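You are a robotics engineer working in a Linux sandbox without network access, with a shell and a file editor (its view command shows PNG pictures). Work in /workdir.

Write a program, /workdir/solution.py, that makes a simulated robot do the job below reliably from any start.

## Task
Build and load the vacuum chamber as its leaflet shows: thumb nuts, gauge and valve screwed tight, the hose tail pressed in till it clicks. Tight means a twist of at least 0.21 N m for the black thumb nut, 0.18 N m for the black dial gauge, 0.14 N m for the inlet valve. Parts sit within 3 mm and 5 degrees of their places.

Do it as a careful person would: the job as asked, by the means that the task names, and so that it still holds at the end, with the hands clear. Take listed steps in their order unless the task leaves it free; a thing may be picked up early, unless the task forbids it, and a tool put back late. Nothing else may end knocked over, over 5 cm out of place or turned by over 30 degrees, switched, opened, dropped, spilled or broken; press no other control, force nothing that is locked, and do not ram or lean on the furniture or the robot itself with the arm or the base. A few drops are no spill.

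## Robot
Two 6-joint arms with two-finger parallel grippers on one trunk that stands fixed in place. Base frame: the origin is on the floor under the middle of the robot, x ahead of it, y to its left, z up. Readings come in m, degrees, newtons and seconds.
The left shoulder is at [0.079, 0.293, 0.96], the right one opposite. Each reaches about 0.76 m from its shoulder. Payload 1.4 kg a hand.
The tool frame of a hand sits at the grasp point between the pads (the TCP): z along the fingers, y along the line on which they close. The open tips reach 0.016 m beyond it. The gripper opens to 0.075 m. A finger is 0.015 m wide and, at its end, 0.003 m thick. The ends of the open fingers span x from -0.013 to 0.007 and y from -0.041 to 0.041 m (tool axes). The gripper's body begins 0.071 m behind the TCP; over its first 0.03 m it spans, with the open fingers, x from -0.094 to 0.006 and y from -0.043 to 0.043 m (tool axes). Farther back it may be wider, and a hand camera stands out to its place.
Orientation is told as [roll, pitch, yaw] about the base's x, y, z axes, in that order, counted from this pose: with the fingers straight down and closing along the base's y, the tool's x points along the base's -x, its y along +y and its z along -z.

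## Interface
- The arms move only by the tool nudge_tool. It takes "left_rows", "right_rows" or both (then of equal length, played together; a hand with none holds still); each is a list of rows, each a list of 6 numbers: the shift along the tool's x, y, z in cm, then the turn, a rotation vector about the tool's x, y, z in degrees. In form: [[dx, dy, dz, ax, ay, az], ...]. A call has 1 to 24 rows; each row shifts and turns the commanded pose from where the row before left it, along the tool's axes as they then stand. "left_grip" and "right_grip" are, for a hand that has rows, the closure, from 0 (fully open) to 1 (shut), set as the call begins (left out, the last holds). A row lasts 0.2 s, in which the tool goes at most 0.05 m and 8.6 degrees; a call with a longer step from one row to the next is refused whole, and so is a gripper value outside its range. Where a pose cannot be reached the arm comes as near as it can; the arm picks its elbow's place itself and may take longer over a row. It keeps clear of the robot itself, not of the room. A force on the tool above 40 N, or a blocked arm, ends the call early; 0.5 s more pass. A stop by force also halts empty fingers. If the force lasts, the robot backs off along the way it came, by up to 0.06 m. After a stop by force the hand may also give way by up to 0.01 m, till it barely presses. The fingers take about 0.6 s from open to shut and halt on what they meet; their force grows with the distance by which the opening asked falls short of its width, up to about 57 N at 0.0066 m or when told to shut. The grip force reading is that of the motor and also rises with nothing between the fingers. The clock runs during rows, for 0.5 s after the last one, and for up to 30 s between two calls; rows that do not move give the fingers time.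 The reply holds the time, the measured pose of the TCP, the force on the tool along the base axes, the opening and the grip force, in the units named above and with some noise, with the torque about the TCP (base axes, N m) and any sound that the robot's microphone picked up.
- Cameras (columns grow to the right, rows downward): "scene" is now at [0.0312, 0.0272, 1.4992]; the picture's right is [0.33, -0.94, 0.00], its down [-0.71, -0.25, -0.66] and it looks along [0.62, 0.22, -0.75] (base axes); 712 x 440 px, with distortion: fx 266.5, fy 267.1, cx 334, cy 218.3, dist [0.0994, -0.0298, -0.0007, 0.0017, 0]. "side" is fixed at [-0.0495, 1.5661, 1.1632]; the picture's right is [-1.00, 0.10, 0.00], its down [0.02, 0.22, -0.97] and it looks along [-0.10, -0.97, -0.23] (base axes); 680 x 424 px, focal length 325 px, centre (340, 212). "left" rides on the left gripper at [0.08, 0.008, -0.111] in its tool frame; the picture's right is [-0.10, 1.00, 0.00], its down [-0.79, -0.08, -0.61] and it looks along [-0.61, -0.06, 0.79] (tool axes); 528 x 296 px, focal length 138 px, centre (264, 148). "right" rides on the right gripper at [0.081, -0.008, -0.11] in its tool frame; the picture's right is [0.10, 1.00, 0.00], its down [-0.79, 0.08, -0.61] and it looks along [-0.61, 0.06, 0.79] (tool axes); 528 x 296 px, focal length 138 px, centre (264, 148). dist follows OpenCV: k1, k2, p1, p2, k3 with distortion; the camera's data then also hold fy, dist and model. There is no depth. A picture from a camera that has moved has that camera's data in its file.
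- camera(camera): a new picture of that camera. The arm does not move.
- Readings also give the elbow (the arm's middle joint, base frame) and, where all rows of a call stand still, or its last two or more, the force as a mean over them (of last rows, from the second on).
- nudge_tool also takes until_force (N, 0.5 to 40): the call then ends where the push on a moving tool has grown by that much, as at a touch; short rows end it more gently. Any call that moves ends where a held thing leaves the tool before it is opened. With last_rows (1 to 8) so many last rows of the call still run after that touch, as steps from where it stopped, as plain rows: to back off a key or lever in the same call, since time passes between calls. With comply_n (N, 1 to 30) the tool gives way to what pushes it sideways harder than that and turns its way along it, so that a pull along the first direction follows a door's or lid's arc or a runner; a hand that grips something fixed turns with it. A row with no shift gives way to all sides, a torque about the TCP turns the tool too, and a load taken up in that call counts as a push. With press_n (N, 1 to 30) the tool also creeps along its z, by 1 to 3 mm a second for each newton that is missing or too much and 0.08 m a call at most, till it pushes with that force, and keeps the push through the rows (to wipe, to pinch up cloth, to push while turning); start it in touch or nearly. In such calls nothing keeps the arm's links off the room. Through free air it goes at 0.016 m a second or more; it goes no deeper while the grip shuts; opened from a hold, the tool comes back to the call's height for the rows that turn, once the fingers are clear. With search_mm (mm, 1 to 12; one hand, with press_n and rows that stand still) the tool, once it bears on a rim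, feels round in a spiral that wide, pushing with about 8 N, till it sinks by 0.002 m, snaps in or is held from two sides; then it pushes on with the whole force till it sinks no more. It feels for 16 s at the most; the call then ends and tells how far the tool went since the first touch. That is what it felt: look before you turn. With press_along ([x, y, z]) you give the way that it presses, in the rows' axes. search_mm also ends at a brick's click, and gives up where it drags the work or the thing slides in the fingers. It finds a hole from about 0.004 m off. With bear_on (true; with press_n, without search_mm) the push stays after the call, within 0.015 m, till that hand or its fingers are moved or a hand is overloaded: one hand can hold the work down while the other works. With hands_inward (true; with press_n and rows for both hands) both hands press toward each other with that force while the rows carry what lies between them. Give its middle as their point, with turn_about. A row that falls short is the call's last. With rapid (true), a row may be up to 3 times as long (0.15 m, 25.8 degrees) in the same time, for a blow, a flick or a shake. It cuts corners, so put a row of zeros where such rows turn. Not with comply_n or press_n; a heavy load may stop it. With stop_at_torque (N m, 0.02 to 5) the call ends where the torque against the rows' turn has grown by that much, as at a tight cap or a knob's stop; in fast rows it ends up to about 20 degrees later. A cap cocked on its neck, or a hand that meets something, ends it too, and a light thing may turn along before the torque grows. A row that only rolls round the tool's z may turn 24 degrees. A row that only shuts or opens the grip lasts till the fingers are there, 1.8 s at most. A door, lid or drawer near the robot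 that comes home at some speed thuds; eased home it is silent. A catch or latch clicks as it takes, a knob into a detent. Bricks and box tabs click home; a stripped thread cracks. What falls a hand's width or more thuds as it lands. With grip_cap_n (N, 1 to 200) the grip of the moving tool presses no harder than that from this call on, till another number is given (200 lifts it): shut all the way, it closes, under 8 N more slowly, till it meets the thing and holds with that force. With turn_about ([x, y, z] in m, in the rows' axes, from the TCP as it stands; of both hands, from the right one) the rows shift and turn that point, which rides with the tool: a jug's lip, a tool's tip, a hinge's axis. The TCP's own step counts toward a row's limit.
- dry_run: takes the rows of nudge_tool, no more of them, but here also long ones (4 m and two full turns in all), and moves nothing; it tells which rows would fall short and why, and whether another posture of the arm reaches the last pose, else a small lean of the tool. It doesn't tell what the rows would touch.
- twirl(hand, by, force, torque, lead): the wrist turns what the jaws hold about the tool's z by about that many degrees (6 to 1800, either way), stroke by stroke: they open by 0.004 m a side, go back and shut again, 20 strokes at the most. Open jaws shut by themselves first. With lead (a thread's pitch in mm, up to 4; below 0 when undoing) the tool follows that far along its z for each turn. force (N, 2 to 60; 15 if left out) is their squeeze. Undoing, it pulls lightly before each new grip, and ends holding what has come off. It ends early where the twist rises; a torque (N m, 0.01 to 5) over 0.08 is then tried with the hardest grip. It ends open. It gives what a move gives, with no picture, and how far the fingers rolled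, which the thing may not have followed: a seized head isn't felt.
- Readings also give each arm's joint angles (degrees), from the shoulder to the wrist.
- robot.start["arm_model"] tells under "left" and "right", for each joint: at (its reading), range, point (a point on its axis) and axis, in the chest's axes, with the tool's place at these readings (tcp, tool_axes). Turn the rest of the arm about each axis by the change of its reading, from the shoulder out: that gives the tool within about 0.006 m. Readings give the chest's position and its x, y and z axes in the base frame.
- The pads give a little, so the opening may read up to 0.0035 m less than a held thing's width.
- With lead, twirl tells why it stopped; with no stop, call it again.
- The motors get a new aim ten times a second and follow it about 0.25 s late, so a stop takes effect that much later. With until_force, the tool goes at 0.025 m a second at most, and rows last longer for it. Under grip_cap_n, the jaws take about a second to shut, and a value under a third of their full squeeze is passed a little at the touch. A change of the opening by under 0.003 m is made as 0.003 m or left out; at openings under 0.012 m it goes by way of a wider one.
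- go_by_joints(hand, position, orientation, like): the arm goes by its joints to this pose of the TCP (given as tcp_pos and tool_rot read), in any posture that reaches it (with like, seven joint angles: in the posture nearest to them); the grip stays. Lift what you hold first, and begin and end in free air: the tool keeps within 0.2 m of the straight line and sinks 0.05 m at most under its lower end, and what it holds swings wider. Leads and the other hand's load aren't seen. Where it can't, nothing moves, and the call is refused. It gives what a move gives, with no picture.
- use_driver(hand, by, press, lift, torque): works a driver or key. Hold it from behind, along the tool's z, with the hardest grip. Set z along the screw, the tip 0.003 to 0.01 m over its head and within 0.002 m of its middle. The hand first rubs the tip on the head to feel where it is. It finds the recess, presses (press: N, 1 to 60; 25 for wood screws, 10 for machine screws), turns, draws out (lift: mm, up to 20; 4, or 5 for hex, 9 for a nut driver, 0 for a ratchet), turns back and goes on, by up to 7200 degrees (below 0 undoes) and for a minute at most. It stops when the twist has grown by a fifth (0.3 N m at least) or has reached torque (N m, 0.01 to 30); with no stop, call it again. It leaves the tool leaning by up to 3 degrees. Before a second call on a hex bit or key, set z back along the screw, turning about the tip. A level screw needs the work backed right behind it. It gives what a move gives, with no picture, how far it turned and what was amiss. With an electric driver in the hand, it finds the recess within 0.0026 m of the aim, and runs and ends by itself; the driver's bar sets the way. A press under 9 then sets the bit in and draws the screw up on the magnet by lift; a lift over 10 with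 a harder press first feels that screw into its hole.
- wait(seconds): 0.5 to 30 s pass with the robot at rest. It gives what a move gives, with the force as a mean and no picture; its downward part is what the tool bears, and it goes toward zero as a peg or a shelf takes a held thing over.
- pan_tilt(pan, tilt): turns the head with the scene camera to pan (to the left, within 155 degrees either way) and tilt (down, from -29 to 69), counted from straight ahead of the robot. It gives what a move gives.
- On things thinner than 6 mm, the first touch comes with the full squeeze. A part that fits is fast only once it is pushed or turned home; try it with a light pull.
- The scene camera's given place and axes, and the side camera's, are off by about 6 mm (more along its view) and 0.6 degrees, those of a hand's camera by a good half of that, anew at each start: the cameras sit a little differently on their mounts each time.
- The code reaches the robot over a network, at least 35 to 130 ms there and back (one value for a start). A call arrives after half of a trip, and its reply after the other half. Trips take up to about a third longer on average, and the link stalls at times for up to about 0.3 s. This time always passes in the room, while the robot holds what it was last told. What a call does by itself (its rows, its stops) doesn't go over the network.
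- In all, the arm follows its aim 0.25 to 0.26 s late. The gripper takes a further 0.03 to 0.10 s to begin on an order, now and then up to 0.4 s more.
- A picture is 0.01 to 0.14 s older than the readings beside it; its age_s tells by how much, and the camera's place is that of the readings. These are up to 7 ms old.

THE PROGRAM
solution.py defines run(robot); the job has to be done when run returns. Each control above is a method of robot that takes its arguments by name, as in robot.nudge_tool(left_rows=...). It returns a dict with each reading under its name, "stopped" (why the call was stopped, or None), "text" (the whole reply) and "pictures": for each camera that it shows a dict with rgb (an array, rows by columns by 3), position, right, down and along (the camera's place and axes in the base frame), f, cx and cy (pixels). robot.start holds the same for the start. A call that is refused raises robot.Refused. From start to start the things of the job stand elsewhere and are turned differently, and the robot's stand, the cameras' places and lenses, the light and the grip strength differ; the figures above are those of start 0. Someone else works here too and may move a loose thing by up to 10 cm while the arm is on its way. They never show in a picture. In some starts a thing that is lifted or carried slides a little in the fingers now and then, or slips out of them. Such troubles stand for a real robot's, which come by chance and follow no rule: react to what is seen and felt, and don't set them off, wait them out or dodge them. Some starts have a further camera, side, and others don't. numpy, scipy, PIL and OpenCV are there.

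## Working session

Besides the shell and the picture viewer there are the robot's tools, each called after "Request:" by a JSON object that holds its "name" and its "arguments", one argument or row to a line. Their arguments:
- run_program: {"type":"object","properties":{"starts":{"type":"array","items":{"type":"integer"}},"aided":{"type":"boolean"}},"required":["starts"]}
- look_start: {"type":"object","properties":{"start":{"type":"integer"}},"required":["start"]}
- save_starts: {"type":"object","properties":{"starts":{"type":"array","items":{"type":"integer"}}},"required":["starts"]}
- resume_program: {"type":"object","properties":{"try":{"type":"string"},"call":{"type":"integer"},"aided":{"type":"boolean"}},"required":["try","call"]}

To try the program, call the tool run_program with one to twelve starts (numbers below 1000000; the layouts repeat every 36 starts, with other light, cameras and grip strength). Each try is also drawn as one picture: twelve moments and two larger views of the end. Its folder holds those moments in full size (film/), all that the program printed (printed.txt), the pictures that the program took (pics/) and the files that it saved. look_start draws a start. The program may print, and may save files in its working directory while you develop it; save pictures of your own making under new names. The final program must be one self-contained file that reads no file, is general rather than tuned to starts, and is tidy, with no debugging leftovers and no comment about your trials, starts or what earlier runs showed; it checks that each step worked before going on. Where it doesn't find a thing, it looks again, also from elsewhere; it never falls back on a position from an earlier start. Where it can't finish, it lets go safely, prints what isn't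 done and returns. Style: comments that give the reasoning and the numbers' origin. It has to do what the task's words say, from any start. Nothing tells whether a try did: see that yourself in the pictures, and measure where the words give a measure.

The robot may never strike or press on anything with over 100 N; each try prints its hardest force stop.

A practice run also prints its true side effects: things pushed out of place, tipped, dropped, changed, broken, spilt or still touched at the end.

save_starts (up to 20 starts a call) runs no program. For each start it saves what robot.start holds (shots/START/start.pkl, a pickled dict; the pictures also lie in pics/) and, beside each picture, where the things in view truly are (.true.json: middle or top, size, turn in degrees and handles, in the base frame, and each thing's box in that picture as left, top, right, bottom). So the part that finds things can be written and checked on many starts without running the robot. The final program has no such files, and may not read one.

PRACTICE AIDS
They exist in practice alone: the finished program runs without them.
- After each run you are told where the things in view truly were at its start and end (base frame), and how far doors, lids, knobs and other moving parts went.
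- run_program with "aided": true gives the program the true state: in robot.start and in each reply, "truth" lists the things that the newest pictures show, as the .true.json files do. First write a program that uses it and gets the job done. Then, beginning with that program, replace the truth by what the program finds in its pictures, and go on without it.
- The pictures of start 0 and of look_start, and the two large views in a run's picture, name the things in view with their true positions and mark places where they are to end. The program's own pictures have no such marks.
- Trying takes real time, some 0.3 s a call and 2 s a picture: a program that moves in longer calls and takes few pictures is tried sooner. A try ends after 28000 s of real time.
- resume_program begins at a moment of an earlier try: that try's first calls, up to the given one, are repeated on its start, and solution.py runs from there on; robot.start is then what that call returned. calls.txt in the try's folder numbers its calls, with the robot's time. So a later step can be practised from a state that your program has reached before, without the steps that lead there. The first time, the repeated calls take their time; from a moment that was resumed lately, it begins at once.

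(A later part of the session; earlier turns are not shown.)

```bash
cd /workdir && cat src/n_job.py; cat dev/lib.py; cat dev/tail.py; cat dev/full.py
```

```text
# ---------------------------------------------------------------------------
# The job, in the leaflet's order.
# ---------------------------------------------------------------------------

ORDER = (["black gasket", "cradle"] + ["blank"] * 3 + ["sinker", "tube", "red gasket", "lid"] + ["washer"] * 3
         + ["nut"] * 3 + ["ring"] * 2 + ["valve", "gauge", "tail"])
TROUBLES = Failed, ValueError, IndexError  # the last two: a reckoning that has no answer, as for an empty picture
TAIL_CATCH = 2.5 * MM  # over its seat, the hose tail stands on its catch


class Job(Screwing):
    def seat_for(self, kind):
        """The next seat for a part of this kind, on what has been built so far."""
        base, done = self.one("base"), sum(thing.fitted for thing in self.all(kind))
        if kind == "blank":  # the far pocket first: the hand then has no blank to reach over
            cradle = self.one("cradle")
            taken = [blank.T[:3, 3] for blank in self.all(kind) if blank.fitted]
            pockets = {x: apply(cradle.T, x * MM * EX) for x in POCKETS}
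            x = max((x for x, at in pockets.items() if all(norm(at - other) > 12 * MM for other in taken)),
                    key=lambda x: reach_to(self.arms[1], pockets[x]))
            away = sum((unit((pockets[x] - at) * [1, 1, 0]) for at in taken if norm(pockets[x] - at) < 36 * MM), 0 * EX)
            return Seat(cradle, (x, 0, 4), entry=16, rise=105, play=0.55, lever=10, aside=5.5 * away)
        if kind in ("washer", "nut"):
            rod = Thing("rod", base.T @ pose(at=np.r_[RODS[2 - done], ROD_TOP] * MM))
            down, drop = (23, 4.5) if kind == "washer" else (21, 9.5)
            return Seat(rod, (0, 0, -down), entry=down, rise=45, play=0.45, drop=drop)
        if kind in ("ring", *PORTS):
            port = Thing("port", self.one("lid").T @ pose(at=np.r_[PORTS.get(kind) or [*PORTS.values()][done], 16] * MM))
            if kind == "ring":
                return Seat(port, (0, 0, -RECESS), entry=3.3, rise=30, play=1, drop=3.3)
            return Seat(port, (0, 0, 2.7 if kind == "valve" else 2.1), entry=11, rise=35, play=0.5, drop=5)
        if kind == "tube":
            return Seat(base, (0, 0, 16.8), entry=9.5, rise=155, play=2.2, passes=self.one("sinker"))
        if kind == "red gasket":
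            return Seat(self.one("tube"), (0, 0, 104), entry=6, rise=50, play=1)
        if kind == "tail":
            return Seat(self.one("valve"), (0, 0, VALVE_TOP), entry=12, rise=35, play=0.5, drop=4.5)
        return {"black gasket": Seat(base, (0, 0, FLOOR), entry=13.6, rise=160, play=2, drop=15.5),
                "cradle": Seat(base, (0, 0, FLOOR), entry=8, rise=40, play=1, lever=35),
                "sinker": Seat(base, (0, 0, 90.8), entry=6, rise=30, play=1, lever=30),
                "lid": Seat(base, (0, 0, 131), entry=29, rise=45, play=0.5, lever=74)}[kind]

    # ----- mishaps

    def persist(self, thing, action, attempts=9):
        """Do something with a part; after a mishap, put things right and try again."""
        mishap = None
        for attempt in range(attempts):
            try:
                if mishap:
                    self.recover(thing, mishap, attempt)
                return action()
            except TROUBLES as failure:
                note("FAILED", failure if isinstance(failure, Failed) else "BUG " + traceback.format_exc())  #dev
                checkpoint(self, "failed " + thing.kind)  #dev
                mishap = failure
        raise mishap

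    def withdraw(self, arm):
        """Open a hand that has lost its part, and lift the hand clear of the work."""
        arm.realign()
        arm.rest()
        if arm.held and not arm.holds:
            thing, T, arm.held = arm.held, arm.part, None
            fell_back = norm((T - thing.taken_from[0])[:2, 3]) < 12 * MM
            thing.T, thing.on_tray = thing.taken_from if fell_back else (T, False)
        if not arm.held and arm.closure == 1:
            arm.grip(arm.opening + 10 * MM)
        middles, radii = arm_balls(arm, arm.q, arm.opening)
        over = norm((middles - self.one("base").T[:3, 3])[:, :2]) < BASE_RADIUS
        lack = np.max(TABLE + np.where(over, ROD_TOP + 20, 50) * MM - middles[:, 2] + radii)
        if lack > 0 or Space(arm, self.standing()).clearance(arm.q, arm.opening) < 10 * MM:
            arm.rise(max(lack, LIFT))

    def recover(self, thing, mishap, attempt):
        for arm in self.arms:
            self.withdraw(arm)
        arm = self.holder(thing)
        if isinstance(mishap, Missing):
            if arm and mishap.thing.fitted:  # that may have to be built in anew
                self.lay_by(arm)
            self.locate(mishap.thing)
        elif not arm and (attempt % 2 == 0 or not thing.fitted):
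            self.locate(thing)
        elif arm and thing.kind not in STEMMED and attempt % (4 if thing.size[2] < 4 * MM else 2) == 0:
            self.lay_by(arm)  # for a new grip; a thin part is hard to take up again

    def holder(self, thing):
        return next((arm for arm in self.arms if arm.held is thing), None)

    # ----- the steps

    def loading_cost(self, site):
        """How tight it would be between the rods, for the cradle and the blanks, with the base at a site."""
        trial, cost = copy.copy(self), 0
        trial.things = [Thing("base", pose(self.one("base").T[:3, :3], site))]
        for kind in ORDER[1:5]:
            seat = trial.seat_for(kind)
            part, arm = Thing(kind, seat.place), self.nearer_arm(self.one(kind))
            cost += min(best_plan([arm], part, [trial.in_seat(part, seat)]).cost, 8)
            trial.things.append(part)
            part.fitted = True
        return cost / 2

    def bring_base_near(self):
        base = self.one("base")
        sites = [(cost + self.loading_cost(site) + 20 * self.homeless(site), site)
                 for cost, site in itertools.islice(self.sites(), 12)]
        sites = sorted(sites, key=lambda site: site[0])[:5]
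        site = min(sites, key=lambda site: site[0] + np.clip(self.drag_plan(site[1]).cost, 15, 75) / 12)[1]
        note("SITE", site)  #dev
        for _ in range(3):
            self.clear_way(site)
            if norm(site - base.T[:3, 3]) > 15 * MM:
                self.drag_base(site)
        self.measure_base()

    def fetch(self, thing, seat):
        """Take a part with a grip that also suits its seat; where there is none, set it aside first."""
        for moves in range(6):
            plan = best_plan(self.arms, thing, [self.on_table(thing), self.in_seat(thing, seat)])
            # The cradle's thin wall is a poor hold, and a toppled part that stands well is better righted first.
            poor = plan.arm and thing.kind in ("cradle", "sinker", "nut") and (plan.grip.rough or plan.grip.width < 5 * MM)
            if plan.arm and (not poor or moves > 3):
                note("PLAN", thing.kind, plan.arm.side, plan.cost, plan.grip.lean / DEG, plan.grip.width * 1000)  #dev
                self.take(plan, thing)
                checkpoint(self, "took " + thing.kind)  #dev
                return plan.arm
            self.set_aside(thing, onward=[self.in_seat(thing, seat)])
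        raise Failed(f"no way to bring the {thing.kind} to its place")

    def install(self, thing):
        seat = self.seat_for(thing.kind)
        if seat.passes and not seat.passes.fitted:
            self.add(seat.passes.kind)
        slack = THREADS[thing.kind].way if thing.kind in THREADS else TAIL_CATCH * (thing.kind == "tail")
        home = nearest_turn(lifted(seat.place, slack), thing.T, thing.symmetry if seat.lever else 0)
        if (not self.holder(thing) and norm((thing.T - home)[:3, 3]) < 2.5 * MM
                and norm(turn_vector(thing.T @ inverse(home))) < 5 * MM / thing.size.max()):
            thing.T, thing.slack, thing.fitted = home, slack, True  # it has slipped from the fingers into its place
            return
        arm = self.holder(thing) or self.fetch(thing, seat)
        self.carry(arm, seat)
        self.set_in(arm, seat)
        self.link.heard()
        self.let_go(arm, seat.facing(lifted(seat.place, slack), arm), max(seat.rise - seat.drop, 0.03), SEAT_ROOM)
        thing.slack, thing.fitted, fell = slack, True, self.link.heard("thud")
        if thing.kind == "ring":
            seen, views = self.centre_ring(thing, arm), []
        else:
            views = [self.look(hand) for hand in seat.eyes]
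            for view in views:
                with contextlib.suppress(Missing):
                    self.anchored(view, self.one("base"))
            # A washer hardly shows against the lid; that it slid down its rod has to do.
            seen = thing.kind == "washer" or (not fell and self.sits(thing, views))
        if not seen:
            self.locate(thing)
        checkpoint(self, "done " + thing.kind)  #dev
        if not thing.fitted:
            raise Failed(f"the {thing.kind} has not stayed in its place")
        self.mind_tube(views)

    def mind_tube(self, views):
        """The tube stands as high as the hands travel, so it is sought at once if it is seen to be gone."""
        tube = self.one("tube")
        fits = (self.fit([view], tube, (5, 5, 3, 0.3, 0.3, 0.1), reaches=(3, 2, 1.5)) for view in views)
        if not tube.fitted and max((fit.match for fit in fits if fit.seen > 0.6), default=1) < 0.16:
            self.locate(tube)

    def build_in(self, thing, tighten=True):
        """Bring a part to its place unless it is there, and make it fast; returns how far a screw was turned."""
        if not thing.fitted:
            self.install(thing)
        if thing.kind == "tail":
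            self.press_home(thing)
        return self.screw(thing, tighten) if thing.kind in THREADS else 0

    def tighten_nuts(self):
        """Put the last nut on and go round, till each has held its twist since any was turned."""
        nuts, firm = sorted(self.all("nut"), key=lambda nut: nut.fitted), 0
        for nut in itertools.islice(itertools.cycle(nuts), 9):
            firm = 1 if self.persist(nut, lambda: self.build_in(nut)) > 45 * DEG else firm + 1
            if firm == len(nuts):
                return

    def add(self, kind):
        thing, *more = [thing for thing in self.all(kind) if not thing.fitted]
        if kind == "nut" and not more:
            self.tighten_nuts()
        else:  # the first nuts are only run down, so that the lid closes evenly
            self.persist(thing, lambda: self.build_in(thing, tighten=kind != "nut"))

    def steps(self):
        """What is to do, as (its name, the call that does it)."""
        return [("finding the parts", self.survey), ("base", lambda: self.persist(self.one("base"), self.bring_base_near))
                ] + [(kind, lambda kind=kind: self.add(kind)) for kind in ORDER]

    def finish(self):
        """Put down what a hand still holds, and take both hands clear."""
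        for arm in self.arms:
            try:
                if self.all("base"):
                    self.withdraw(arm)
                if arm.held:
                    self.lay_by(arm)
                self.park(arm)
            except TROUBLES as failure:
                print(f"The {arm.side} hand is not clear: {failure}.")


def run(robot):
    job = Job(robot)
    steps = job.steps()
    try:
        while steps:
            steps[0][1]()
            steps.pop(0)
        print("The chamber is built and loaded.")
    except TROUBLES as failure:
        print(f"Stopped: {failure}. Not done: {', '.join(name for name, _ in steps)}.")
    job.finish()
"""dev: loads src/*.py into one namespace and adds offline helpers"""
import glob, pickle, sys, os, json
sys.path.insert(0,'/workdir/dev')
for _f in sorted(glob.glob('/workdir/src/*.py')): exec(compile(open(_f).read(),_f,'exec'))
from mont import mont
np.set_printoptions(precision=3,suppress=True,linewidth=170)
def read_tool(s,h): return pose(Rotation.from_euler('xyz',s[h+'_tool_rot'],degrees=True).as_matrix()@FINGERS_DOWN,s[h+'_tcp_pos'])
def draw(v,items,scale=3,boxsize=None,centre=None,masked=True,rot=False,col=(255,0,255)):
    im=cv2.resize(v.rgb,None,fx=scale,fy=scale,interpolation=cv2.INTER_CUBIC); U=[np.zeros((0,2))]
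    for m,T in items:
        o=Outline(v,m,T,[i for i in items if i[0] is not m and not isinstance(i[0][0],Wire)],masked); U.append(o.at)
        for u in (o.at+.5)*scale-.5: cv2.circle(im,(int(round(u[0])),int(round(u[1]))),0 if scale<4 else 1,col,-1)
    if boxsize is not None:
        U=np.vstack(U); c=v.project(np.array(centre)) if centre is not None else (U.min(0)+U.max(0))/2 if len(U) else v.middle
        bw,bh=(boxsize,boxsize) if np.isscalar(boxsize) else boxsize
        x0=int(np.clip(c[0]*scale-bw/2,0,im.shape[1]-bw)); y0=int(np.clip(c[1]*scale-bh/2,0,im.shape[0]-bh)); im=im[y0:y0+bh,x0:x0+bw]
    return np.ascontiguousarray(im[::-1,::-1] if rot else im)
def shape_fit(views,poses,make,P,free,reach=1.5,iters=4,spread=(1,1,1,.2,.2,.2),masked=True,others=(),quiet=False):
    """shape parameters (mm) and one pose per view, each held toward its start"""
    P0=list(poses); W=np.diag(1/(np.array(spread)*np.repeat([MM,DEG],3))**2)
    for it in range(iters):
        nf=len(free); H=np.zeros((nf,nf)); bb=np.zeros(nf); st=[]; ss=0;sw=0
        for v,To,Tp in zip(views,poses,P0):
            mk=(lambda P: make(P,v)) if make.__code__.co_argcount==2 else make
            o=Outline(v,mk(P),To,others,masked); eye=inverse(o.to_camera)[:3,3]; Js=[]
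            if len(o.at)<6: st.append((np.zeros((6,6)),np.zeros((6,nf)),np.zeros(6))); continue
            for k in free:
                X2=np.vstack([c for s in mk({**P,k:P[k]+1e-4}) for c in s.curves(eye)])[:,:3]
                Js.append(((o.pixels(X2[o.shown])-o.at)*o.normals).sum(1)/1e-4 if len(X2)==len(o.shown) else np.zeros(len(o.at)))
            Js=np.stack(Js,1); d,w=o.measure(reach); w=o.weights*w/(1+(d/(reach*.5))**2)**2/.25; J=o.jacobian(); back=inverse(To)@Tp
            A=np.linalg.inv(J.T@(J*w[:,None])+W); B=J.T@(Js*w[:,None]); c=J.T@(w*d)+W@np.r_[back[:3,3],turn_vector(back)]
            H+=Js.T@(Js*w[:,None])-B.T@A@B; bb+=Js.T@(w*d)-B.T@A@c; st.append((A,B,c)); ss+=(w*d*d).sum(); sw+=w.sum()
        x=np.linalg.solve(H+np.eye(nf)*.3,bb)
        P={**P,**{k:P[k]+dx for k,dx in zip(free,x)}}; poses=[To@nudged(A@(c-B@x)) for To,(A,B,c) in zip(poses,st)]
    if not quiet: print({k:round(float(P[k]),2) for k in free},'rms',round(np.sqrt(ss/sw),3))
    return P,poses
def ortho(V,To,z,ext,res=.25,centre=(0,0),mode='median',hide=None):
    xs=np.arange(-ext,ext,res)+res/2; X=np.stack(np.meshgrid(xs+centre[0],-xs+centre[1]),-1); X=np.dstack([X,np.full(X.shape[:2],z)])*MM; out=[]
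    for k,v in enumerate(V):
        T=To[k] if isinstance(To,list) else To
        uv=v.project(apply(T,X)); im=sample(v.rgb,uv).astype(np.float32); im[~v.usable(uv)]=np.nan; out.append(im)
    import warnings; warnings.simplefilter('ignore')
    return np.nan_to_num((np.nanmedian if mode=='median' else np.nanmean)(out,0)).clip(0,255).astype(np.uint8)
def ticks(im,x0,y1,res,step=10):
    h,w=im.shape[:2]; im=np.ascontiguousarray(im)
    for x in np.arange(np.ceil(x0/step)*step,x0+w*res,step): u=int((x-x0)/res); cv2.line(im,(u,0),(u,8),(255,0,255)); cv2.putText(im,f'{x:.0f}',(u-8,20),0,.35,(255,0,255))
    for y in np.arange(np.floor(y1/step)*step,y1-h*res,-step): u=int((y1-y)/res); cv2.line(im,(0,u),(8,u),(255,0,255)); cv2.putText(im,f'{y:.0f}',(10,u+4),0,.35,(255,0,255))
    return im
class FakeLink:
    def __init__(s,start): s.readings=dict(start); s.pic=None
    def call(s,name,**k): return {'pictures':s.pic}
def replay(run,start=None):
    """arms and views of a logged run"""
    L=pickle.load(open(f'/workdir/runs/{run}/log.pkl','rb'))
    st=L[0]['start'] if 'start' in L[0] else pickle.load(open(f'/workdir/shots/{start}/start.pkl','rb'))
    link=FakeLink(st); arms={h:Arm(link,h) for h in ('left','right')}; V=[]
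    for i,l in enumerate(L):
        if l['name']=='camera':
            c=l['args']['camera']; link.readings.update(l['state']); link.pic=l['pics']
            V.append(arms[c].look() if c in arms else View(l['pics'][c])); V[-1].index=i; V[-1].state=l['state']
    return L,arms,V
def load1():
    """start 1 close-ups (009) and base views (006), bundle adjusted"""
    L,arms,V=replay('009_start1',1); L6,_,V6=replay('006_start1',1)
    cal,P,P6=pickle.load(open('/workdir/runs/009_start1/cal.pkl','rb'))
    for h in arms: arms[h].offsets,arms[h].mount=cal[h]
    for v,T in zip(V+V6,P+P6): v.T=T
    return arms,V,V6
def sideview(v,T,xr,zr,res=.25,y=0,step=None):
    """picture resampled on the plane y=const of frame T (mm)"""
    xs=np.arange(xr[0],xr[1],res)+res/2; zs=np.arange(zr[1],zr[0],-res)-res/2
    X,Z=np.meshgrid(xs,zs); P=np.dstack([X,0*X+y,Z])*MM
    uv=v.project(apply(T,P)); im=sample(v.rgb,uv); im[~v.usable(uv)]=0
    return ticks(im,xr[0],zr[1],res,step or (10 if res<.6 else 50))
def facing(v,x,y,z=.74):
    """frame at (x,y,z) whose -y points to the camera"""
    d=np.array([x,y])-v.T[:2,3]; return flat(x,y,z,np.arctan2(d[1],d[0])-np.pi/2)
def top(V,T,z,ext,res=.25,centre=(0,0),mode='median'): return ticks(ortho(V,T,z,ext,res,centre,mode),centre[0]-ext,centre[1]+ext,res)
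def show(ims,cols,scale=1,out='/tmp/m.png'): mont([np.ascontiguousarray(i) for i in ims],cols,scale,rot=False,out=out)
def nearest(V,p,n,margin=12):
    vs=[v for v in V if v.arm and v.usable(v.project(np.array(p))+np.array([[0,0],[margin,0],[-margin,0],[0,margin],[0,-margin]])).all()]
    return sorted(vs,key=lambda v:apply(inverse(v.T),p)[2])[:n]
def measure_part(V,make,P,T,free,n=12,others=(),h=.01,spread=(4,4,3,.5,.5,3),reaches=(4,3,2,1.5,1.5),masked=True):
    vs=nearest(V,T[:3,3]+h*EZ,n)
    for i in range(2):
        f=Fit(vs,make(P),T,spread,others,reaches=reaches if i==0 else (2,1.5),start=None if i==0 else f.T)
        P,poses=shape_fit(vs,[f.T]*len(vs),make,P,free,reach=2 if i==0 else 1.5,iters=4,spread=(1,1,1,.2,.2,.2),others=others,quiet=i==0)
    print('  at',f.T[:3,3]*1000,'yaw',yaw_of(f.T)/DEG,'tilt',tilt_of(f.T)/DEG,'match',round(f.match,2),len(vs))
    return P,vs,poses
from PIL import Image
def load_log(run):
    d=glob.glob(f'/workdir/runs/{int(run):03d}_*')[0] if str(run).isdigit() else f'/workdir/runs/{run}'
    L=pickle.load(open(d+'/log.pkl','rb')); state={}
    fs={c:sorted(glob.glob(d+f'/pics/*_{c}.png'),key=lambda f:int(os.path.basename(f).split('_')[0])) for c in ('left','right','scene','side')}
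    for l in L:
        state={**state,**l['reply']}; l['state']=state
        for c,p in (l['reply'].get('pictures') or {}).items():
            if fs[c]: p['file']=fs[c].pop(0)
    return L
def with_rgb(pics): return {c:{**p,'rgb':np.array(Image.open(p['file']).convert('RGB'))} for c,p in pics.items() if 'file' in p}
def log_views(L,cal=None):
    link=FakeLink({**L[0]['reply'],'pictures':with_rgb(L[0]['reply']['pictures'])}); arms={h:Arm(link,h) for h in ('left','right')}; V=[]
    if cal:
        for h in arms: arms[h].offsets,arms[h].mount,arms[h].chain.root=cal[h]
    for l in L:
        if l['name']=='camera':
            c=l['args']['camera']; link.readings.update(l['state']); link.pic=with_rgb(l['reply']['pictures'])
            V.append(arms[c].look() if c in arms else View(link.pic[c])); V[-1].n=l['n']; V[-1].state=l['state']
    return arms,V
KIND={'chamber base':'base','flat black gasket':'black gasket','red rim gasket':'red gasket','clear chamber tube':'tube','white blank cradle':'cradle','steel sinker weight':'sinker','chamber lid':'lid','maple pen blank':'blank','wide steel washer':'washer','blue sealing ring':'ring','black thumb nut':'nut'}
def truth(s):
    out={}
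    for f in glob.glob(f'/workdir/shots/{s}/pics/*.true.json'):
        for t in json.load(open(f))['things']:
            k=KIND.get(t['name'],t['name']); T=flat(*t['centre'][:2],t['foot_top_z'][0],t['yaw']*DEG)
            if k=='lid': T=T@flat(0,-.0125,0)
            if not any(norm(T[:3,3]-U[:3,3])<.005 for U in out.get(k,[])): out.setdefault(k,[]).append(T)
    return out
exec(open('/workdir/dev/tail.py').read().replace('Link.call=_call',''))
def note(*a): print(*[f'{x:.2f}' if isinstance(x,float) else x for x in a])
def checkpoint(*a): pass
def snapshot(*a): pass
class NoRobot: start={}
def load_state(run,n,cls=None):
    d=glob.glob(f'/workdir/runs/{int(run):03d}_*')[0] if str(run).isdigit() else f'/workdir/runs/{run}'
    return undump(cls or globals().get('Job',Cell),NoRobot(),pickle.load(open(f'{d}/state_{n}.pkl','rb')))
def view_at(L,c,n):
    l=[l for l in L if l['n']==n and l['name']=='camera'][0]; side=l['args']['camera']
    c.link.readings.update(l['state']); pics=with_rgb(l['reply']['pictures']); c.link.call=lambda *a,**k:{'pictures':pics}
    v=c.look({a.side:a for a in c.arms}.get(side)); v.n=n; return v
def cams(L): return [(l['n'],l['args']['camera'][0]) for l in L if l['name']=='camera']
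def crop(v,p,scale=8,size=(640,480),items=(),rot=True):
    return draw(v,list(items),scale,size,np.array(p),rot=rot)
def load_snaps(run): return {d['n']:d for d in pickle.load(open(f'/workdir/runs/{run}/snaps.pkl','rb'))}
def from_snap(L,d):
    """cell, worker, seat and the views of one sight_seat"""
    d=copy.deepcopy(d); c=undump(Job,NoRobot(),d); s=dict(d['seat']); kind,T,eyes=s.pop('kind'),s.pop('T'),s.pop('eyes')
    seat=Seat.__new__(Seat); seat.__dict__.update(s); seat.target=Thing(kind,T) if kind in('rod','port') else c.one(kind)
    V=[view_at(L,c,d['n']+1+k) for k in range(len(eyes))]; seat.eyes=[v.arm for v in V]
    return c,V[0].arm,seat,V
def true_at(L,n):
    out={}
    for t in [l for l in L if l['n']==n][0]['reply'].get('truth') or []: out.setdefault(KIND.get(t['name'],t['name']),[]).append(t)
    return out
def scatter(x,y,c=None,ylim=None,size=(500,400),title=''):
    x,y=np.array(x,float),np.array(y,float); w,h=size; im=np.full((h,w,3),255,np.uint8); x0,x1=np.percentile(x,[0,100]); y0,y1=ylim or (y.min(),y.max())
    U=lambda a:int(30+(a-x0)/(x1-x0)*(w-40)); V=lambda b:int(h-20-(b-y0)/(y1-y0)*(h-30))
    for a in np.linspace(x0,x1,7): cv2.line(im,(U(a),0),(U(a),h-20),(220,)*3); cv2.putText(im,f'{a:.1f}',(U(a)-12,h-6),0,.35,(0,0,0))
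    for b in np.linspace(y0,y1,7): cv2.line(im,(30,V(b)),(w,V(b)),(220,)*3); cv2.putText(im,f'{b:.1f}',(0,V(b)+4),0,.35,(0,0,0))
    for k,(a,b) in enumerate(zip(x,y)): t=0 if c is None else float(np.clip(c[k],0,1)); cv2.circle(im,(U(a),V(b)),1,(int(255*t),0,int(255*(1-t))),-1)
    cv2.putText(im,title,(40,20),0,.5,(0,0,0)); return im
import pickle, time, traceback, base64, zlib, io
np.set_printoptions(precision=2,suppress=True,linewidth=200)
LOG=[]; NOTES=[]; STATE=None; CALLS=[0]; T0=time.time()
def _slim(r):
    r={k:v for k,v in r.items() if k not in('arm_model',) and not (k=='text' and len(LOG)==0)}
    if r.get('pictures'): r['pictures']={c:{k:v for k,v in p.items() if k!='rgb'} for c,p in r['pictures'].items()}
    return r
def _call(self,name,**arguments):
    if not LOG: LOG.append(dict(name='start',n=CALLS[0],args={},reply=_slim(self.robot.start)))
    try: reply=getattr(self.robot,name)(**arguments)
    except self.robot.Refused as refusal:
        CALLS[0]+=1; note('REFUSED',name,str(refusal)[:200]); raise Failed(f"{name} was refused: {refusal}") from None
    CALLS[0]+=1; LOG.append(dict(name=name,n=CALLS[0],args=arguments,reply=_slim(reply),wall=time.time()-T0))
    extra=[l for l in reply.get('text','').split('\n') if l and not l.startswith(('stops so far','clock','left_','right_','chest','head','left joints','right joints'))]
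    if extra and name!='camera': note('   ~',' | '.join(extra)[:400])
    self.readings.update(reply); self.sounds+=str(reply.get('heard') or ''); return reply
Link.call=_call
def note(*a):
    NOTES.append(f'{CALLS[0]:4d} '+' '.join(f'{x:.2f}' if isinstance(x,float) else str(x) for x in a))
    with open('notes.txt','a') as f: f.write(NOTES[-1]+'\n')
def save_log(): pickle.dump(LOG,open('log.pkl','wb')); pickle.dump(SNAPS,open('snaps.pkl','wb'))
def guarded(f):
    def run(robot):
        try: f(robot)
        except Exception: note(traceback.format_exc()); print(traceback.format_exc()[-700:])
        finally: note('wall',time.time()-T0,'cpu',time.process_time()); save_log()
    return run
ARM_DEFAULTS={"flex":FLEX.copy(),"grasp":None,"corrections":{},"astray":False,"left_over":np.eye(4),"trail":TRAIL.copy(),"slides":np.zeros(6)}
def dump(cell):
    d={k:v for k,v in cell.__dict__.items() if k not in('link','arms','things','survey_views','first_views','all_fits') and isinstance(v,(int,float,str,list,dict,tuple,np.ndarray,type(None)))}
    ix=lambda t: None if t is None else cell.things.index(t)
    return dict(cell=d,n=CALLS[0],readings=_slim(cell.link.readings),things=[{k:v for k,v in t.__dict__.items() if k not in('solids','body','corners','bounds','symmetry','middle','size')} for t in cell.things],
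        arms=[{**{k:v for k,v in a.__dict__.items() if k not in('link','chain','as_read','held','grasp')},'root':a.chain.root,'tilt':a.chain.tilt,'held':ix(a.held),'grasp':getattr(a,'grasp',None) and a.grasp.__dict__} for a in cell.arms])
def checkpoint(cell,label=''):
    pickle.dump(dump(cell),open(f'state_{CALLS[0]}.pkl','wb')); note('CHECKPOINT',label,'wall',round(time.time()-T0),'clock',cell.link.readings.get('clock'))
SNAPS=[]
def snapshot(cell,seat,eyes):
    d=copy.deepcopy({k:v for k,v in dump(cell).items() if k!='readings'}); d['readings']={}
    d['seat']={**{k:copy.deepcopy(v) for k,v in seat.__dict__.items() if k not in('target','eyes','passes')},'kind':seat.target.kind,'T':seat.target.T.copy(),'eyes':[a.side for a in eyes]}; SNAPS.append(d)
def undump(cls,robot,d):
    cell=cls.__new__(cls); cell.__dict__.update(d['cell']); cell.link=Link(robot); cell.link.readings={**d['readings'],**cell.link.readings}; CALLS[0]=d['n']; cell.things=[]; cell.arms=[]; cell.random=np.random.default_rng(0)
    for t in d['things']: cell.things.append(Thing(t['kind'],t['T'])); cell.things[-1].__dict__.update(t)
    for a in d['arms']:
        a=dict(a); arm=Arm.__new__(Arm); arm.link=cell.link; arm.chain=Chain(a['side']); arm.as_read=Chain(a['side']); arm.chain.root=a.pop('root'); arm.chain.tilt=a.pop('tilt',np.eye(3)); arm.__dict__.update(copy.deepcopy(ARM_DEFAULTS)); arm.__dict__.update(a)
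        if 'friction' in a: arm.kick=np.full((6,2),.3*DEG); arm.astray=True
        arm.held=None if a['held'] is None else cell.things[a['held']]
        if a['grasp']: arm.grasp=Grip.__new__(Grip); arm.grasp.__dict__.update(a['grasp'])
        cell.arms.append(arm)
    return cell
def restore(cls,robot):
    return undump(cls,robot,pickle.loads(zlib.decompress(base64.b64decode(STATE)))) if STATE else None
def fmt(T): return f'{np.round(T[:3,3]*1000,1)} yaw {yaw_of(T)/DEG:.1f} tilt {tilt_of(T)/DEG:.1f}'
_run=run; _recover=Job.recover; MISHAPS=[0]
def _rec(self,*a,**k):
    MISHAPS[0]+=1
    if MISHAPS[0]>12 or self.link.readings.get('clock',0)>3600: self.finish(); raise RuntimeError('dev limit')
    return _recover(self,*a,**k)
Job.recover=_rec
def _t(robot):
    _run(robot); LOG.append(dict(name='camera',n=CALLS[0]+1,args=dict(camera='scene'),reply=_slim(robot.camera(camera='scene')),wall=time.time()-T0))
run=guarded(_t)
```

```bash
cd /workdir && cat src/e_calibration.py src/h_planning.py; head -30 src/a_geometry.py; cat dev/sv.py | head -30
```

```text
# ---------------------------------------------------------------------------
# Calibration. The hands lie degrees off their readings because each joint's zero is
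# off; that, and how each camera sits, is found from features that several pictures share.
# ---------------------------------------------------------------------------

def features(view):
    """SIFT on the picture as it would look straight down, and square to the leaflets."""
    grey, sift = cv2.cvtColor(view.rgb, cv2.COLOR_RGB2GRAY), cv2.SIFT_create(1200, contrastThreshold=0.02)
    focal = max(260.0, 1.3 * view.f)
    places, marks = [np.zeros((0, 2))], [np.zeros((0, 128), np.float32)]
    for ahead in (-EZ, unit(np.array([0.84, 0, -0.53]))):
        H = (np.array([[focal, 0, 450], [0, focal, 450], [0, 0, 1]])
             @ np.array([-EY, np.cross(ahead, -EY), ahead]) @ view.T[:3, :3] @ np.linalg.inv(view.K))
        image = cv2.warpPerspective(grey, H, (900, 900), flags=cv2.INTER_CUBIC)
        mask = cv2.erode(cv2.warpPerspective(view.free * 255, H, (900, 900)), np.ones((13, 13)))
        keys, found = sift.detectAndCompute(image, mask)
        if keys:
            # OpenCV's SIFT gives places a quarter of a pixel too far.
            back = np.column_stack([np.array([k.pt for k in keys]) - 0.25, np.ones(len(keys))]) @ np.linalg.inv(H).T
            ahead_of_lens = back[:, 2] > 0
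            places.append((back[:, :2] / back[:, 2:])[ahead_of_lens])
            marks.append(np.sqrt(found / found.sum(1, keepdims=True))[ahead_of_lens])
    return np.vstack(places), np.vstack(marks)


def shared_features(views):
    found, pairs = [features(view) for view in views], []
    for (i, (a, marks_a)), (j, (b, marks_b)) in itertools.combinations(enumerate(found), 2):
        if len(a) and len(b) and norm(views[i].T[:3, 3] - views[j].T[:3, 3]) > 0.03:
            alike = marks_a @ marks_b.T
            partner = alike.argmax(1)
            mutual = (alike.argmax(0)[partner] == np.arange(len(a))) & (alike.max(1) > 0.93)
            pairs.append((i, j, a[mutual], b[partner[mutual]]))
    return pairs


def ray_gaps(a, b, pixels_a, pixels_b, limit):
    """Angles by which matched rays miss each other, and their slopes by both cameras' poses."""
    ray_a, ray_b, baseline = a.rays(pixels_a), b.rays(pixels_b), b.T[:3, 3] - a.T[:3, 3]
    cos = np.sum(ray_a * ray_b, 1)
    far_a = (ray_a @ baseline - cos * (ray_b @ baseline)) / (1 - cos ** 2 + 1e-9)
    far_b = (cos * (ray_a @ baseline) - ray_b @ baseline) / (1 - cos ** 2 + 1e-9)
    to_a = (ray_a * far_a[:, None] + ray_b * far_b[:, None] + baseline) / 2
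    to_b = to_a - baseline
    scale = 1 / np.hypot(far_a, far_b)
    gap = unit(np.cross(ray_a, ray_b)) @ baseline * scale
    height = a.T[2, 3] + to_a[:, 2]
    good = ((np.abs(gap) < limit) & (np.minimum(far_a, far_b) > 0.06) & (np.maximum(far_a, far_b) < 1.3)
            & (cos < np.cos(5 * DEG)) & (height > 0.68) & (height < 1.15))
    n = unit(np.cross(to_a, to_b))
    slopes = np.hstack([-n, -np.cross(to_a, n), n, np.cross(to_b, n)]) * scale[:, None]
    return gap[good], slopes[good]


def finger_sighting(arm, views):
    """The fingertips tell where the camera sits on the hand, which no feature in the room does."""
    own, wires = [copy.copy(view) for view in views if view.arm is arm], finger_outline(FULL_OPENING)
    for view in own:
        view.T = arm.mount
    shift, _ = max((Outline(view, wires, np.eye(4), masked=False).best_shift(9) for view in own),
                   key=lambda found: found[1])
    return Fit(own, wires, np.eye(4), (4, 4, 4, 0.4, 0.4, 0.4), reaches=(5, 5, 4, 3, 2, 1.5, 1.5),
               start=pose(at=arm.mount[:3, :2] @ shift * 0.12 / own[0].f), masked=False)


PER_ARM, SHARED = 17, 40  # unknowns that hold for all pictures


class Calibration:
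    """Sets the arms' offsets and mounts, and the poses of the views, by least squares.

    The unknowns are, per arm, 6 offsets, 6 mount errors and the shift and tilt of its root; 6 for the scene
    camera; for each picture the little that these leave over (play in the gears); and the poses of parts.
    """

    def __init__(self, arms, views):
        self.arms, self.views, self.things = arms, views, []
        self.mounts, self.given = [arm.mount for arm in arms], [view.T for view in views]
        self.sightings, self.pairs = [finger_sighting(arm, views) for arm in arms], shared_features(views)
        joints, mount = np.array([0.5, 0.5, 0.4, 2.5, 1.5, 2.5]) * DEG, np.repeat([3 * MM, 0.35 * DEG], 3)
        root = np.r_[np.array([1.5, 2.5, 4]) * MM, np.array([0.5, 1.5]) * DEG]
        self.spread = np.concatenate([joints, mount, root] * 2 + [2 * mount]
                                     + [np.repeat([0.5 * MM, 0.12 * DEG], 3)] * len(views))
        self.x = np.zeros(len(self.spread))
        for limit in np.repeat([0.1, 0.04, 0.015, 0.007, 0.004], 3):
            matches = self.improve(limit)
        if any(sum(n for n, view in zip(matches, views) if view.arm is arm) < 300 for arm in arms):
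            raise Failed("too few shared features to calibrate the arms")

    def level(self, things, heights):
        """Go on with parts that are known to stand level at these heights."""
        self.things = things
        for thing, height in zip(things, heights):
            level = flat(*thing.T[:2, 3], height, yaw_of(thing.T))
            self.given.append(level)
            self.x = np.r_[self.x, thing.T[:3, 3] - level[:3, 3], turn_vector(thing.T @ inverse(level))]
            self.spread = np.r_[self.spread, np.array([50, 50, 0.7]) * MM, np.array([0.1, 0.1, 10]) * DEG]
        for reach in (2, 2, 1.5, 1.5):
            self.improve(0.004, reach)

    def place(self, x):
        for k, arm in enumerate(self.arms):
            arm.offsets, mount, root, tilt = np.split(x[PER_ARM * k:PER_ARM * (k + 1)], (6, 12, 15))
            arm.mount, arm.chain.tilt = nudged(mount) @ self.mounts[k], turn((*tilt, 0))
            arm.flex[1] = -tilt[1] / 9  # the root bows under the arm's moment, and is upright at about 9 N m
            # The fingertips are only millimetres off: the root's place makes up for the wrist's pitch.
            arm.chain.root = arm.as_read.root + root + 0.29 * arm.offsets[3] * EX
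        self.head_error = nudged(x[2 * PER_ARM:SHARED])
        for k, item in enumerate(self.views + self.things):
            if k >= len(self.views):
                item.T = self.given[k]
            elif item.arm:
                item.arm.locate(item)
            else:
                item.T = self.given[k] @ self.head_error
            rest = x[SHARED + 6 * k:SHARED + 6 * k + 6]
            item.T = pose(turn(rest[3:]) @ item.T[:3, :3], item.T[:3, 3] + rest[:3])
        return np.array([item.T for item in self.views + self.things])

    def equations(self, limit, reach):
        """For pairs of poses: their numbers, the misses, and the misses' slopes and weights."""
        for i, j, pixels_a, pixels_b in self.pairs:
            gap, slopes = ray_gaps(self.views[i], self.views[j], pixels_a, pixels_b, limit)
            if len(gap) >= 6:
                yield i, j, gap, slopes, 1 / (1 + (4 * gap / limit) ** 2) ** 2 / max(limit / 2, 0.004) ** 2
        for (i, view), (k, thing) in itertools.product(enumerate(self.views), enumerate(self.things)):
            if view.usable(view.project(thing.T[:3, 3])):
                outline = Outline(view, thing.solids, thing.T, [(t.solids, t.T) for t in self.things if t is not thing])
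                if len(outline.at) > 20:
                    offset, clarity = outline.measure(reach)
                    shift, spin = (part @ thing.T[:3, :3].T for part in np.hsplit(outline.jacobian(), 2))
                    slopes = np.hstack([shift, spin + np.cross(thing.T[:3, 3] - view.T[:3, 3], shift), -shift, -spin])
                    weights = outline.weights * clarity / (1 + (offset / (0.4 * reach)) ** 2) ** 2
                    yield i, len(self.views) + k, offset, slopes, weights / 1.5 ** 2

    def improve(self, limit, reach=None):
        count = len(self.x) - SHARED
        moved, poses = [self.place(self.x + 1e-6 * e) for e in np.eye(len(self.x))[:SHARED]], self.place(self.x)
        by_unknown = np.hstack([np.array([np.hstack([m[:, :3, 3] - poses[:, :3, 3], turn_vector(
            m[:, :3, :3] @ poses[:, :3, :3].transpose(0, 2, 1))]).ravel() / 1e-6 for m in moved]).T, np.eye(count)])
        H, g, matches = np.zeros((count, count)), np.zeros(count), np.zeros(len(poses))
        for i, j, miss, slopes, weights in self.equations(limit, reach):
            both = np.r_[6 * i:6 * i + 6, 6 * j:6 * j + 6]
            H[np.ix_(both, both)] += slopes.T @ (slopes * weights[:, None])
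            g[both] -= slopes.T @ (weights * miss)
            matches[[i, j]] += len(miss)
        H, g = by_unknown.T @ H @ by_unknown + np.diag(self.spread ** -2), by_unknown.T @ g - self.x / self.spread ** 2
        for k, fit in enumerate(self.sightings):
            # Less weight than the fit claims: its pictures all show the same edges.
            own, seen, weight = slice(PER_ARM * k + 6, PER_ARM * k + 12), inverse(fit.T), fit.information / 3
            H[own, own] += weight
            g[own] += weight @ (np.r_[seen[:3, 3], turn_vector(seen)] - self.x[own])
        self.x = self.x + np.linalg.solve(H, g)
        self.place(self.x)
        return matches


# ---------------------------------------------------------------------------
# Keeping clear. An arm is a cloud of balls (x, y, z, radius); the robot itself keeps
# clear only of its own body.
# ---------------------------------------------------------------------------

def finger_balls():
    """One finger with its pad at y = 0: a wedge, narrow at the tip. Rows: z, back edge's x, thickness."""
    balls = []
    for z, back, thick in ((14, -6, 3), (10.5, -9.5, 3.4), (6, -13.5, 4), (0, -19, 4.8), (-8, -26, 6), (-17, -34, 9),
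                           (-28, -45, 14), (-42, -60, 20), (-57, -94, 26)):
        r = thick / 2
        count = int((FINGER_FRONT - back - thick) / max(1.7 * r, 4)) + 2
        balls += [(x, r, z, r) for x in np.linspace(back + r, FINGER_FRONT - r, count)]
    return np.array(balls)


FINGER_BALLS = finger_balls()


def hand_balls(sign, opening):
    fingers = FINGER_BALLS + [0, opening / MM / 2, 0, 0]
    plate = [(x, y, -80, 14) for x in np.linspace(-82, -6, 5) for y in (-31, -10.5, 10.5, 31)]
    motor = [(-44, 0, z, 31) for z in (-110, -135, -160, -185)] + [(-82, 0, -102, 14)]
    camera = [(x, sign * x / 10, -120, 7) for x in range(-10, 75, 10)] + [(87, 8.5 * sign, -119, 17)]
    return np.vstack([fingers, fingers * [1, -1, 1, 1], plate, motor, camera]) * MM


def arm_balls(arm, q, opening):
    """Middles (..., n, 3) and radii for joint angles q: the links, the hand, then what it holds."""
    T, points, axes = arm.chain.frames(q)
    hand = hand_balls(arm.chain.sign, opening)
    if arm.held:
        hand = np.vstack([hand, np.insert(apply(arm.in_hand, arm.held.corners), 3, 0, axis=1)])
    shoulder, elbow, knuckle, wrist = (points[..., k, :] for k in (1, 2, 3, 4))
    out = arm.chain.sign * axes[..., 4, :]
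    links = [wrist + 0.06 * out, knuckle + 0.04 * out] + [
        a + share * (b - a) for a, b in ((knuckle, elbow), (elbow, shoulder)) for share in (0, 0.2, 0.4, 0.6)]
    middles = np.concatenate([np.stack(links, -2),
                              hand[:, :3] @ np.swapaxes(T[..., :3, :3], -1, -2) + T[..., None, :3, 3]], -2)
    return middles, np.r_[np.full(len(links), 0.045), hand[:, 3]]


LINK_BALLS = 10
TRUNK = [box((-100, 172), (-440, 440), (770, 880)), Round(50, (865, 1600))]  # with the margin that the robot keeps


class Space:
    """What one arm has to keep clear of: the table, the trunk, the things, and the other arm in some postures."""

    def __init__(self, arm, things, other=None, postures=None):
        self.arm, self.things, self.other = arm, list(things) + [Thing("trunk", np.eye(4), TRUNK)], None
        if other:
            middles, radii = arm_balls(other, np.array([other.q] if postures is None else postures), other.opening)
            kept = (radii > 4 * MM) | (np.arange(len(radii)) % 4 == 0)
            self.other = middles[:, kept].reshape(-1, 3), np.tile(radii[kept], len(middles))

    def gaps(self, q, opening, far=0.03):
        """Each ball's gap to the nearest obstacle, up to `far`."""
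        if len(q) > 30 and q.ndim == 2:  # by halves, to spare memory
            return np.vstack([self.gaps(half, opening, far) for half in np.array_split(q, 2)])
        middles, radii = arm_balls(self.arm, q, opening)
        points, radii = middles.reshape(-1, 3), np.broadcast_to(radii, middles.shape[:-1]).ravel()
        gap = np.minimum(points[:, 2] - TABLE - radii, far)
        for thing in self.things:
            reach = apply(thing.T, thing.corners)
            near = np.all((points > reach.min(0) - (far + radii)[:, None])
                          & (points < reach.max(0) + (far + radii)[:, None]), 1)
            if near.any():
                gap[near] = np.minimum(gap[near], thing.distance(points[near], far + radii[near]) - radii[near])
        if self.other:
            near = (((radii > 4 * MM) | (np.arange(len(radii)) % middles.shape[-2] % 4 == 0))
                    & np.all((points > self.other[0].min(0) - 0.15) & (points < self.other[0].max(0) + 0.15), 1))
            # The robot's own guard bends a move that brings the arms within a few centimetres.
            between = (cdist(points[near], self.other[0]) - self.other[1]).min(1) - radii[near] - 0.025
            gap[near] = np.minimum(gap[near], between)
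        return gap.reshape(middles.shape[:-1])

    def clearance(self, q, opening):
        return self.gaps(q, opening).min(-1)

    def crowding(self, q, opening):
        """0 with room all round; grows as the links, the fingertips or the rest of the hand come near things."""
        hand = hand_balls(self.arm.chain.sign, opening)
        back = np.r_[np.full(LINK_BALLS, 0.3), norm(hand[:, [0, 2]] - [0, 0.015])]
        gaps = self.gaps(q, opening)[..., :len(back)]
        share = np.clip(gaps / np.minimum(2 * MM + 0.11 * back, 0.025), 0.01, 1)
        return sum(1 / share[..., (back >= low) & (back < high)].min(-1) - 1
                   for low, high in ((0, 0.02), (0.02, 0.06), (0.06, 0.29), (0.29, 1)))

    def leg(self, a, b):
        count = int(np.abs((b - a) * [0.6, 0.6, 0.5, 0.3, 0.2, 0.15]).sum() / 0.015) + 2
        return np.linspace(a, b, count)

    def route(self, start, goal, opening, margin, least_x):
        """Joint angles from start to goal with `margin` all round; near its ends, with what these have."""
        ends = self.chain_points(np.array([start, goal]))
        at_ends = self.gaps(np.array([start, goal]), opening) - 1.5 * MM

        def clear(a, b):
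            path = self.leg(a, b)
            points = self.chain_points(path)
            gone = norm(points[:, None] - ends).max(-1)
            wanted = np.minimum((at_ends + 0.15 * gone[..., None]).min(1), margin)
            return points[:, 0, 0].min() > min(least_x, *ends[:, 0, 0]) - 0.02 and np.all(self.gaps(path, opening) >= wanted)

        def taut(corners):
            for _ in range(24):  # cut corners, so that a load is carried no higher than it has to be
                k, (back, on) = random.integers(1, len(corners) - 1), random.uniform(0.15, 1, 2)
                cut = [corners[k] + share * (corners[k + way] - corners[k]) for way, share in ((-1, back), (1, on))]
                if clear(*cut):
                    corners[k:k + 1] = cut
            return np.vstack([self.leg(a, b) for a, b in zip(corners, corners[1:])])

        if clear(start, goal):
            return self.leg(start, goal)
        random = np.random.default_rng(0)
        trees = [[start]], [[goal]]
        for attempt in range(240):
            tree, other = trees[attempt % 2], trees[1 - attempt % 2]
            branch = tree[0] if attempt < 40 else tree[random.integers(len(tree))]
            via = self.higher(branch[-1], other[0][0], random)
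            if via is not None and clear(branch[-1], via):
                tree.append(branch + [via])
                for far_branch in sorted(other, key=lambda b: len(b) + norm(b[-1] - via))[:4]:
                    if clear(via, far_branch[-1]):
                        return taut((tree[-1] + far_branch[::-1])[::1 - 2 * (attempt % 2)])
        return None

    def chain_points(self, q):
        T = self.arm.chain.tool(q)
        return np.stack([T[..., :3, 3], T[..., :3, :3] @ np.array([0.087, 0, -0.119]) + T[..., :3, 3]], -2)

    def higher(self, q, toward, random):
        """A random posture above q; the hand tips outward where it has to, to get that high."""
        chain = self.arm.chain
        if random.random() < 0.4:
            q = q + random.uniform(0, 0.6) * (toward - q) + random.normal(0, 8 * DEG, 6)
        T = chain.tool(q)
        out = unit((T[:3, 3] - chain.root) * [1, 1, 0])
        by = random.uniform(0.03, 0.2) * (EZ + np.r_[random.normal(0, 0.25, 2), 0] * (random.random() < 0.5))
        by -= random.uniform(0, 0.12) * out * (random.random() < 0.3)
        for tip in np.arange(0, 50, 10) * DEG:
            via = chain.solve(pose(turn(tip * np.cross(out, EZ)) @ T[:3, :3], T[:3, 3] + by))
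            if self.arm.room(via) > 2 * DEG:
                return via
        return None
import contextlib
import copy
import itertools

import cv2
import numpy as np
from scipy.spatial import ConvexHull, cKDTree
from scipy.spatial.distance import cdist
from scipy.spatial.transform import Rotation

MM = 1e-3
DEG = np.pi / 180
EX, EY, EZ = np.eye(3)
FINGERS_DOWN = np.diag([-1.0, 1.0, -1.0])  # tool axes at roll = pitch = yaw = 0


class Failed(Exception):
    """A step, or one attempt at it, did not work out."""


# ---------------------------------------------------------------------------
# Poses: 4 x 4 matrices, in metres and radians; most helpers also take stacks.
# ---------------------------------------------------------------------------

def pose(rotation=None, at=(0, 0, 0)):
    T = np.eye(4)
    if rotation is not None:
        T[:3, :3] = rotation
    T[:3, 3] = at
    return T
"""survey views of the 037 runs, calibrated, with the truth"""
exec(open('/workdir/dev/lib.py').read())
def survey_of(run):
    L=load_log(run); n=min(int(f.split('_')[-1][:-4]) for f in glob.glob(f'/workdir/runs/{run}/state_*.pkl')); c=load_state(run,n)
    for a in c.arms: a.held=None
    V=[view_at(L,c,k) for k,_ in cams(L)[:15]]; tr={}
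    for v in V:
        for k,ts in true_at(L,v.n).items():
            if len(ts)>len(tr.get(k,[])): tr[k]=[flat(*t['centre'][:2],t['foot_top_z'][0],t['yaw']*DEG)@flat(0,-.0125*(k=='lid'),0) for t in ts]
    return L,c,V,tr
def stock(run):
    L,c0,V0,tr=survey_of(run); c=Job.__new__(Job); n=cams(L)[14][0]
    arms,V=log_views([l for l in L if l['n']<=n]); c.arms=list(arms.values()); c.gains={}; c.things=[]; c.link=c.arms[0].link; c.random=np.random.default_rng(0)
    for v,w in zip(V,V0): v.hands=w.hands
    c.look_over=lambda k=0:V[0]
    c.take_stock(V); return L,c,V,tr
```

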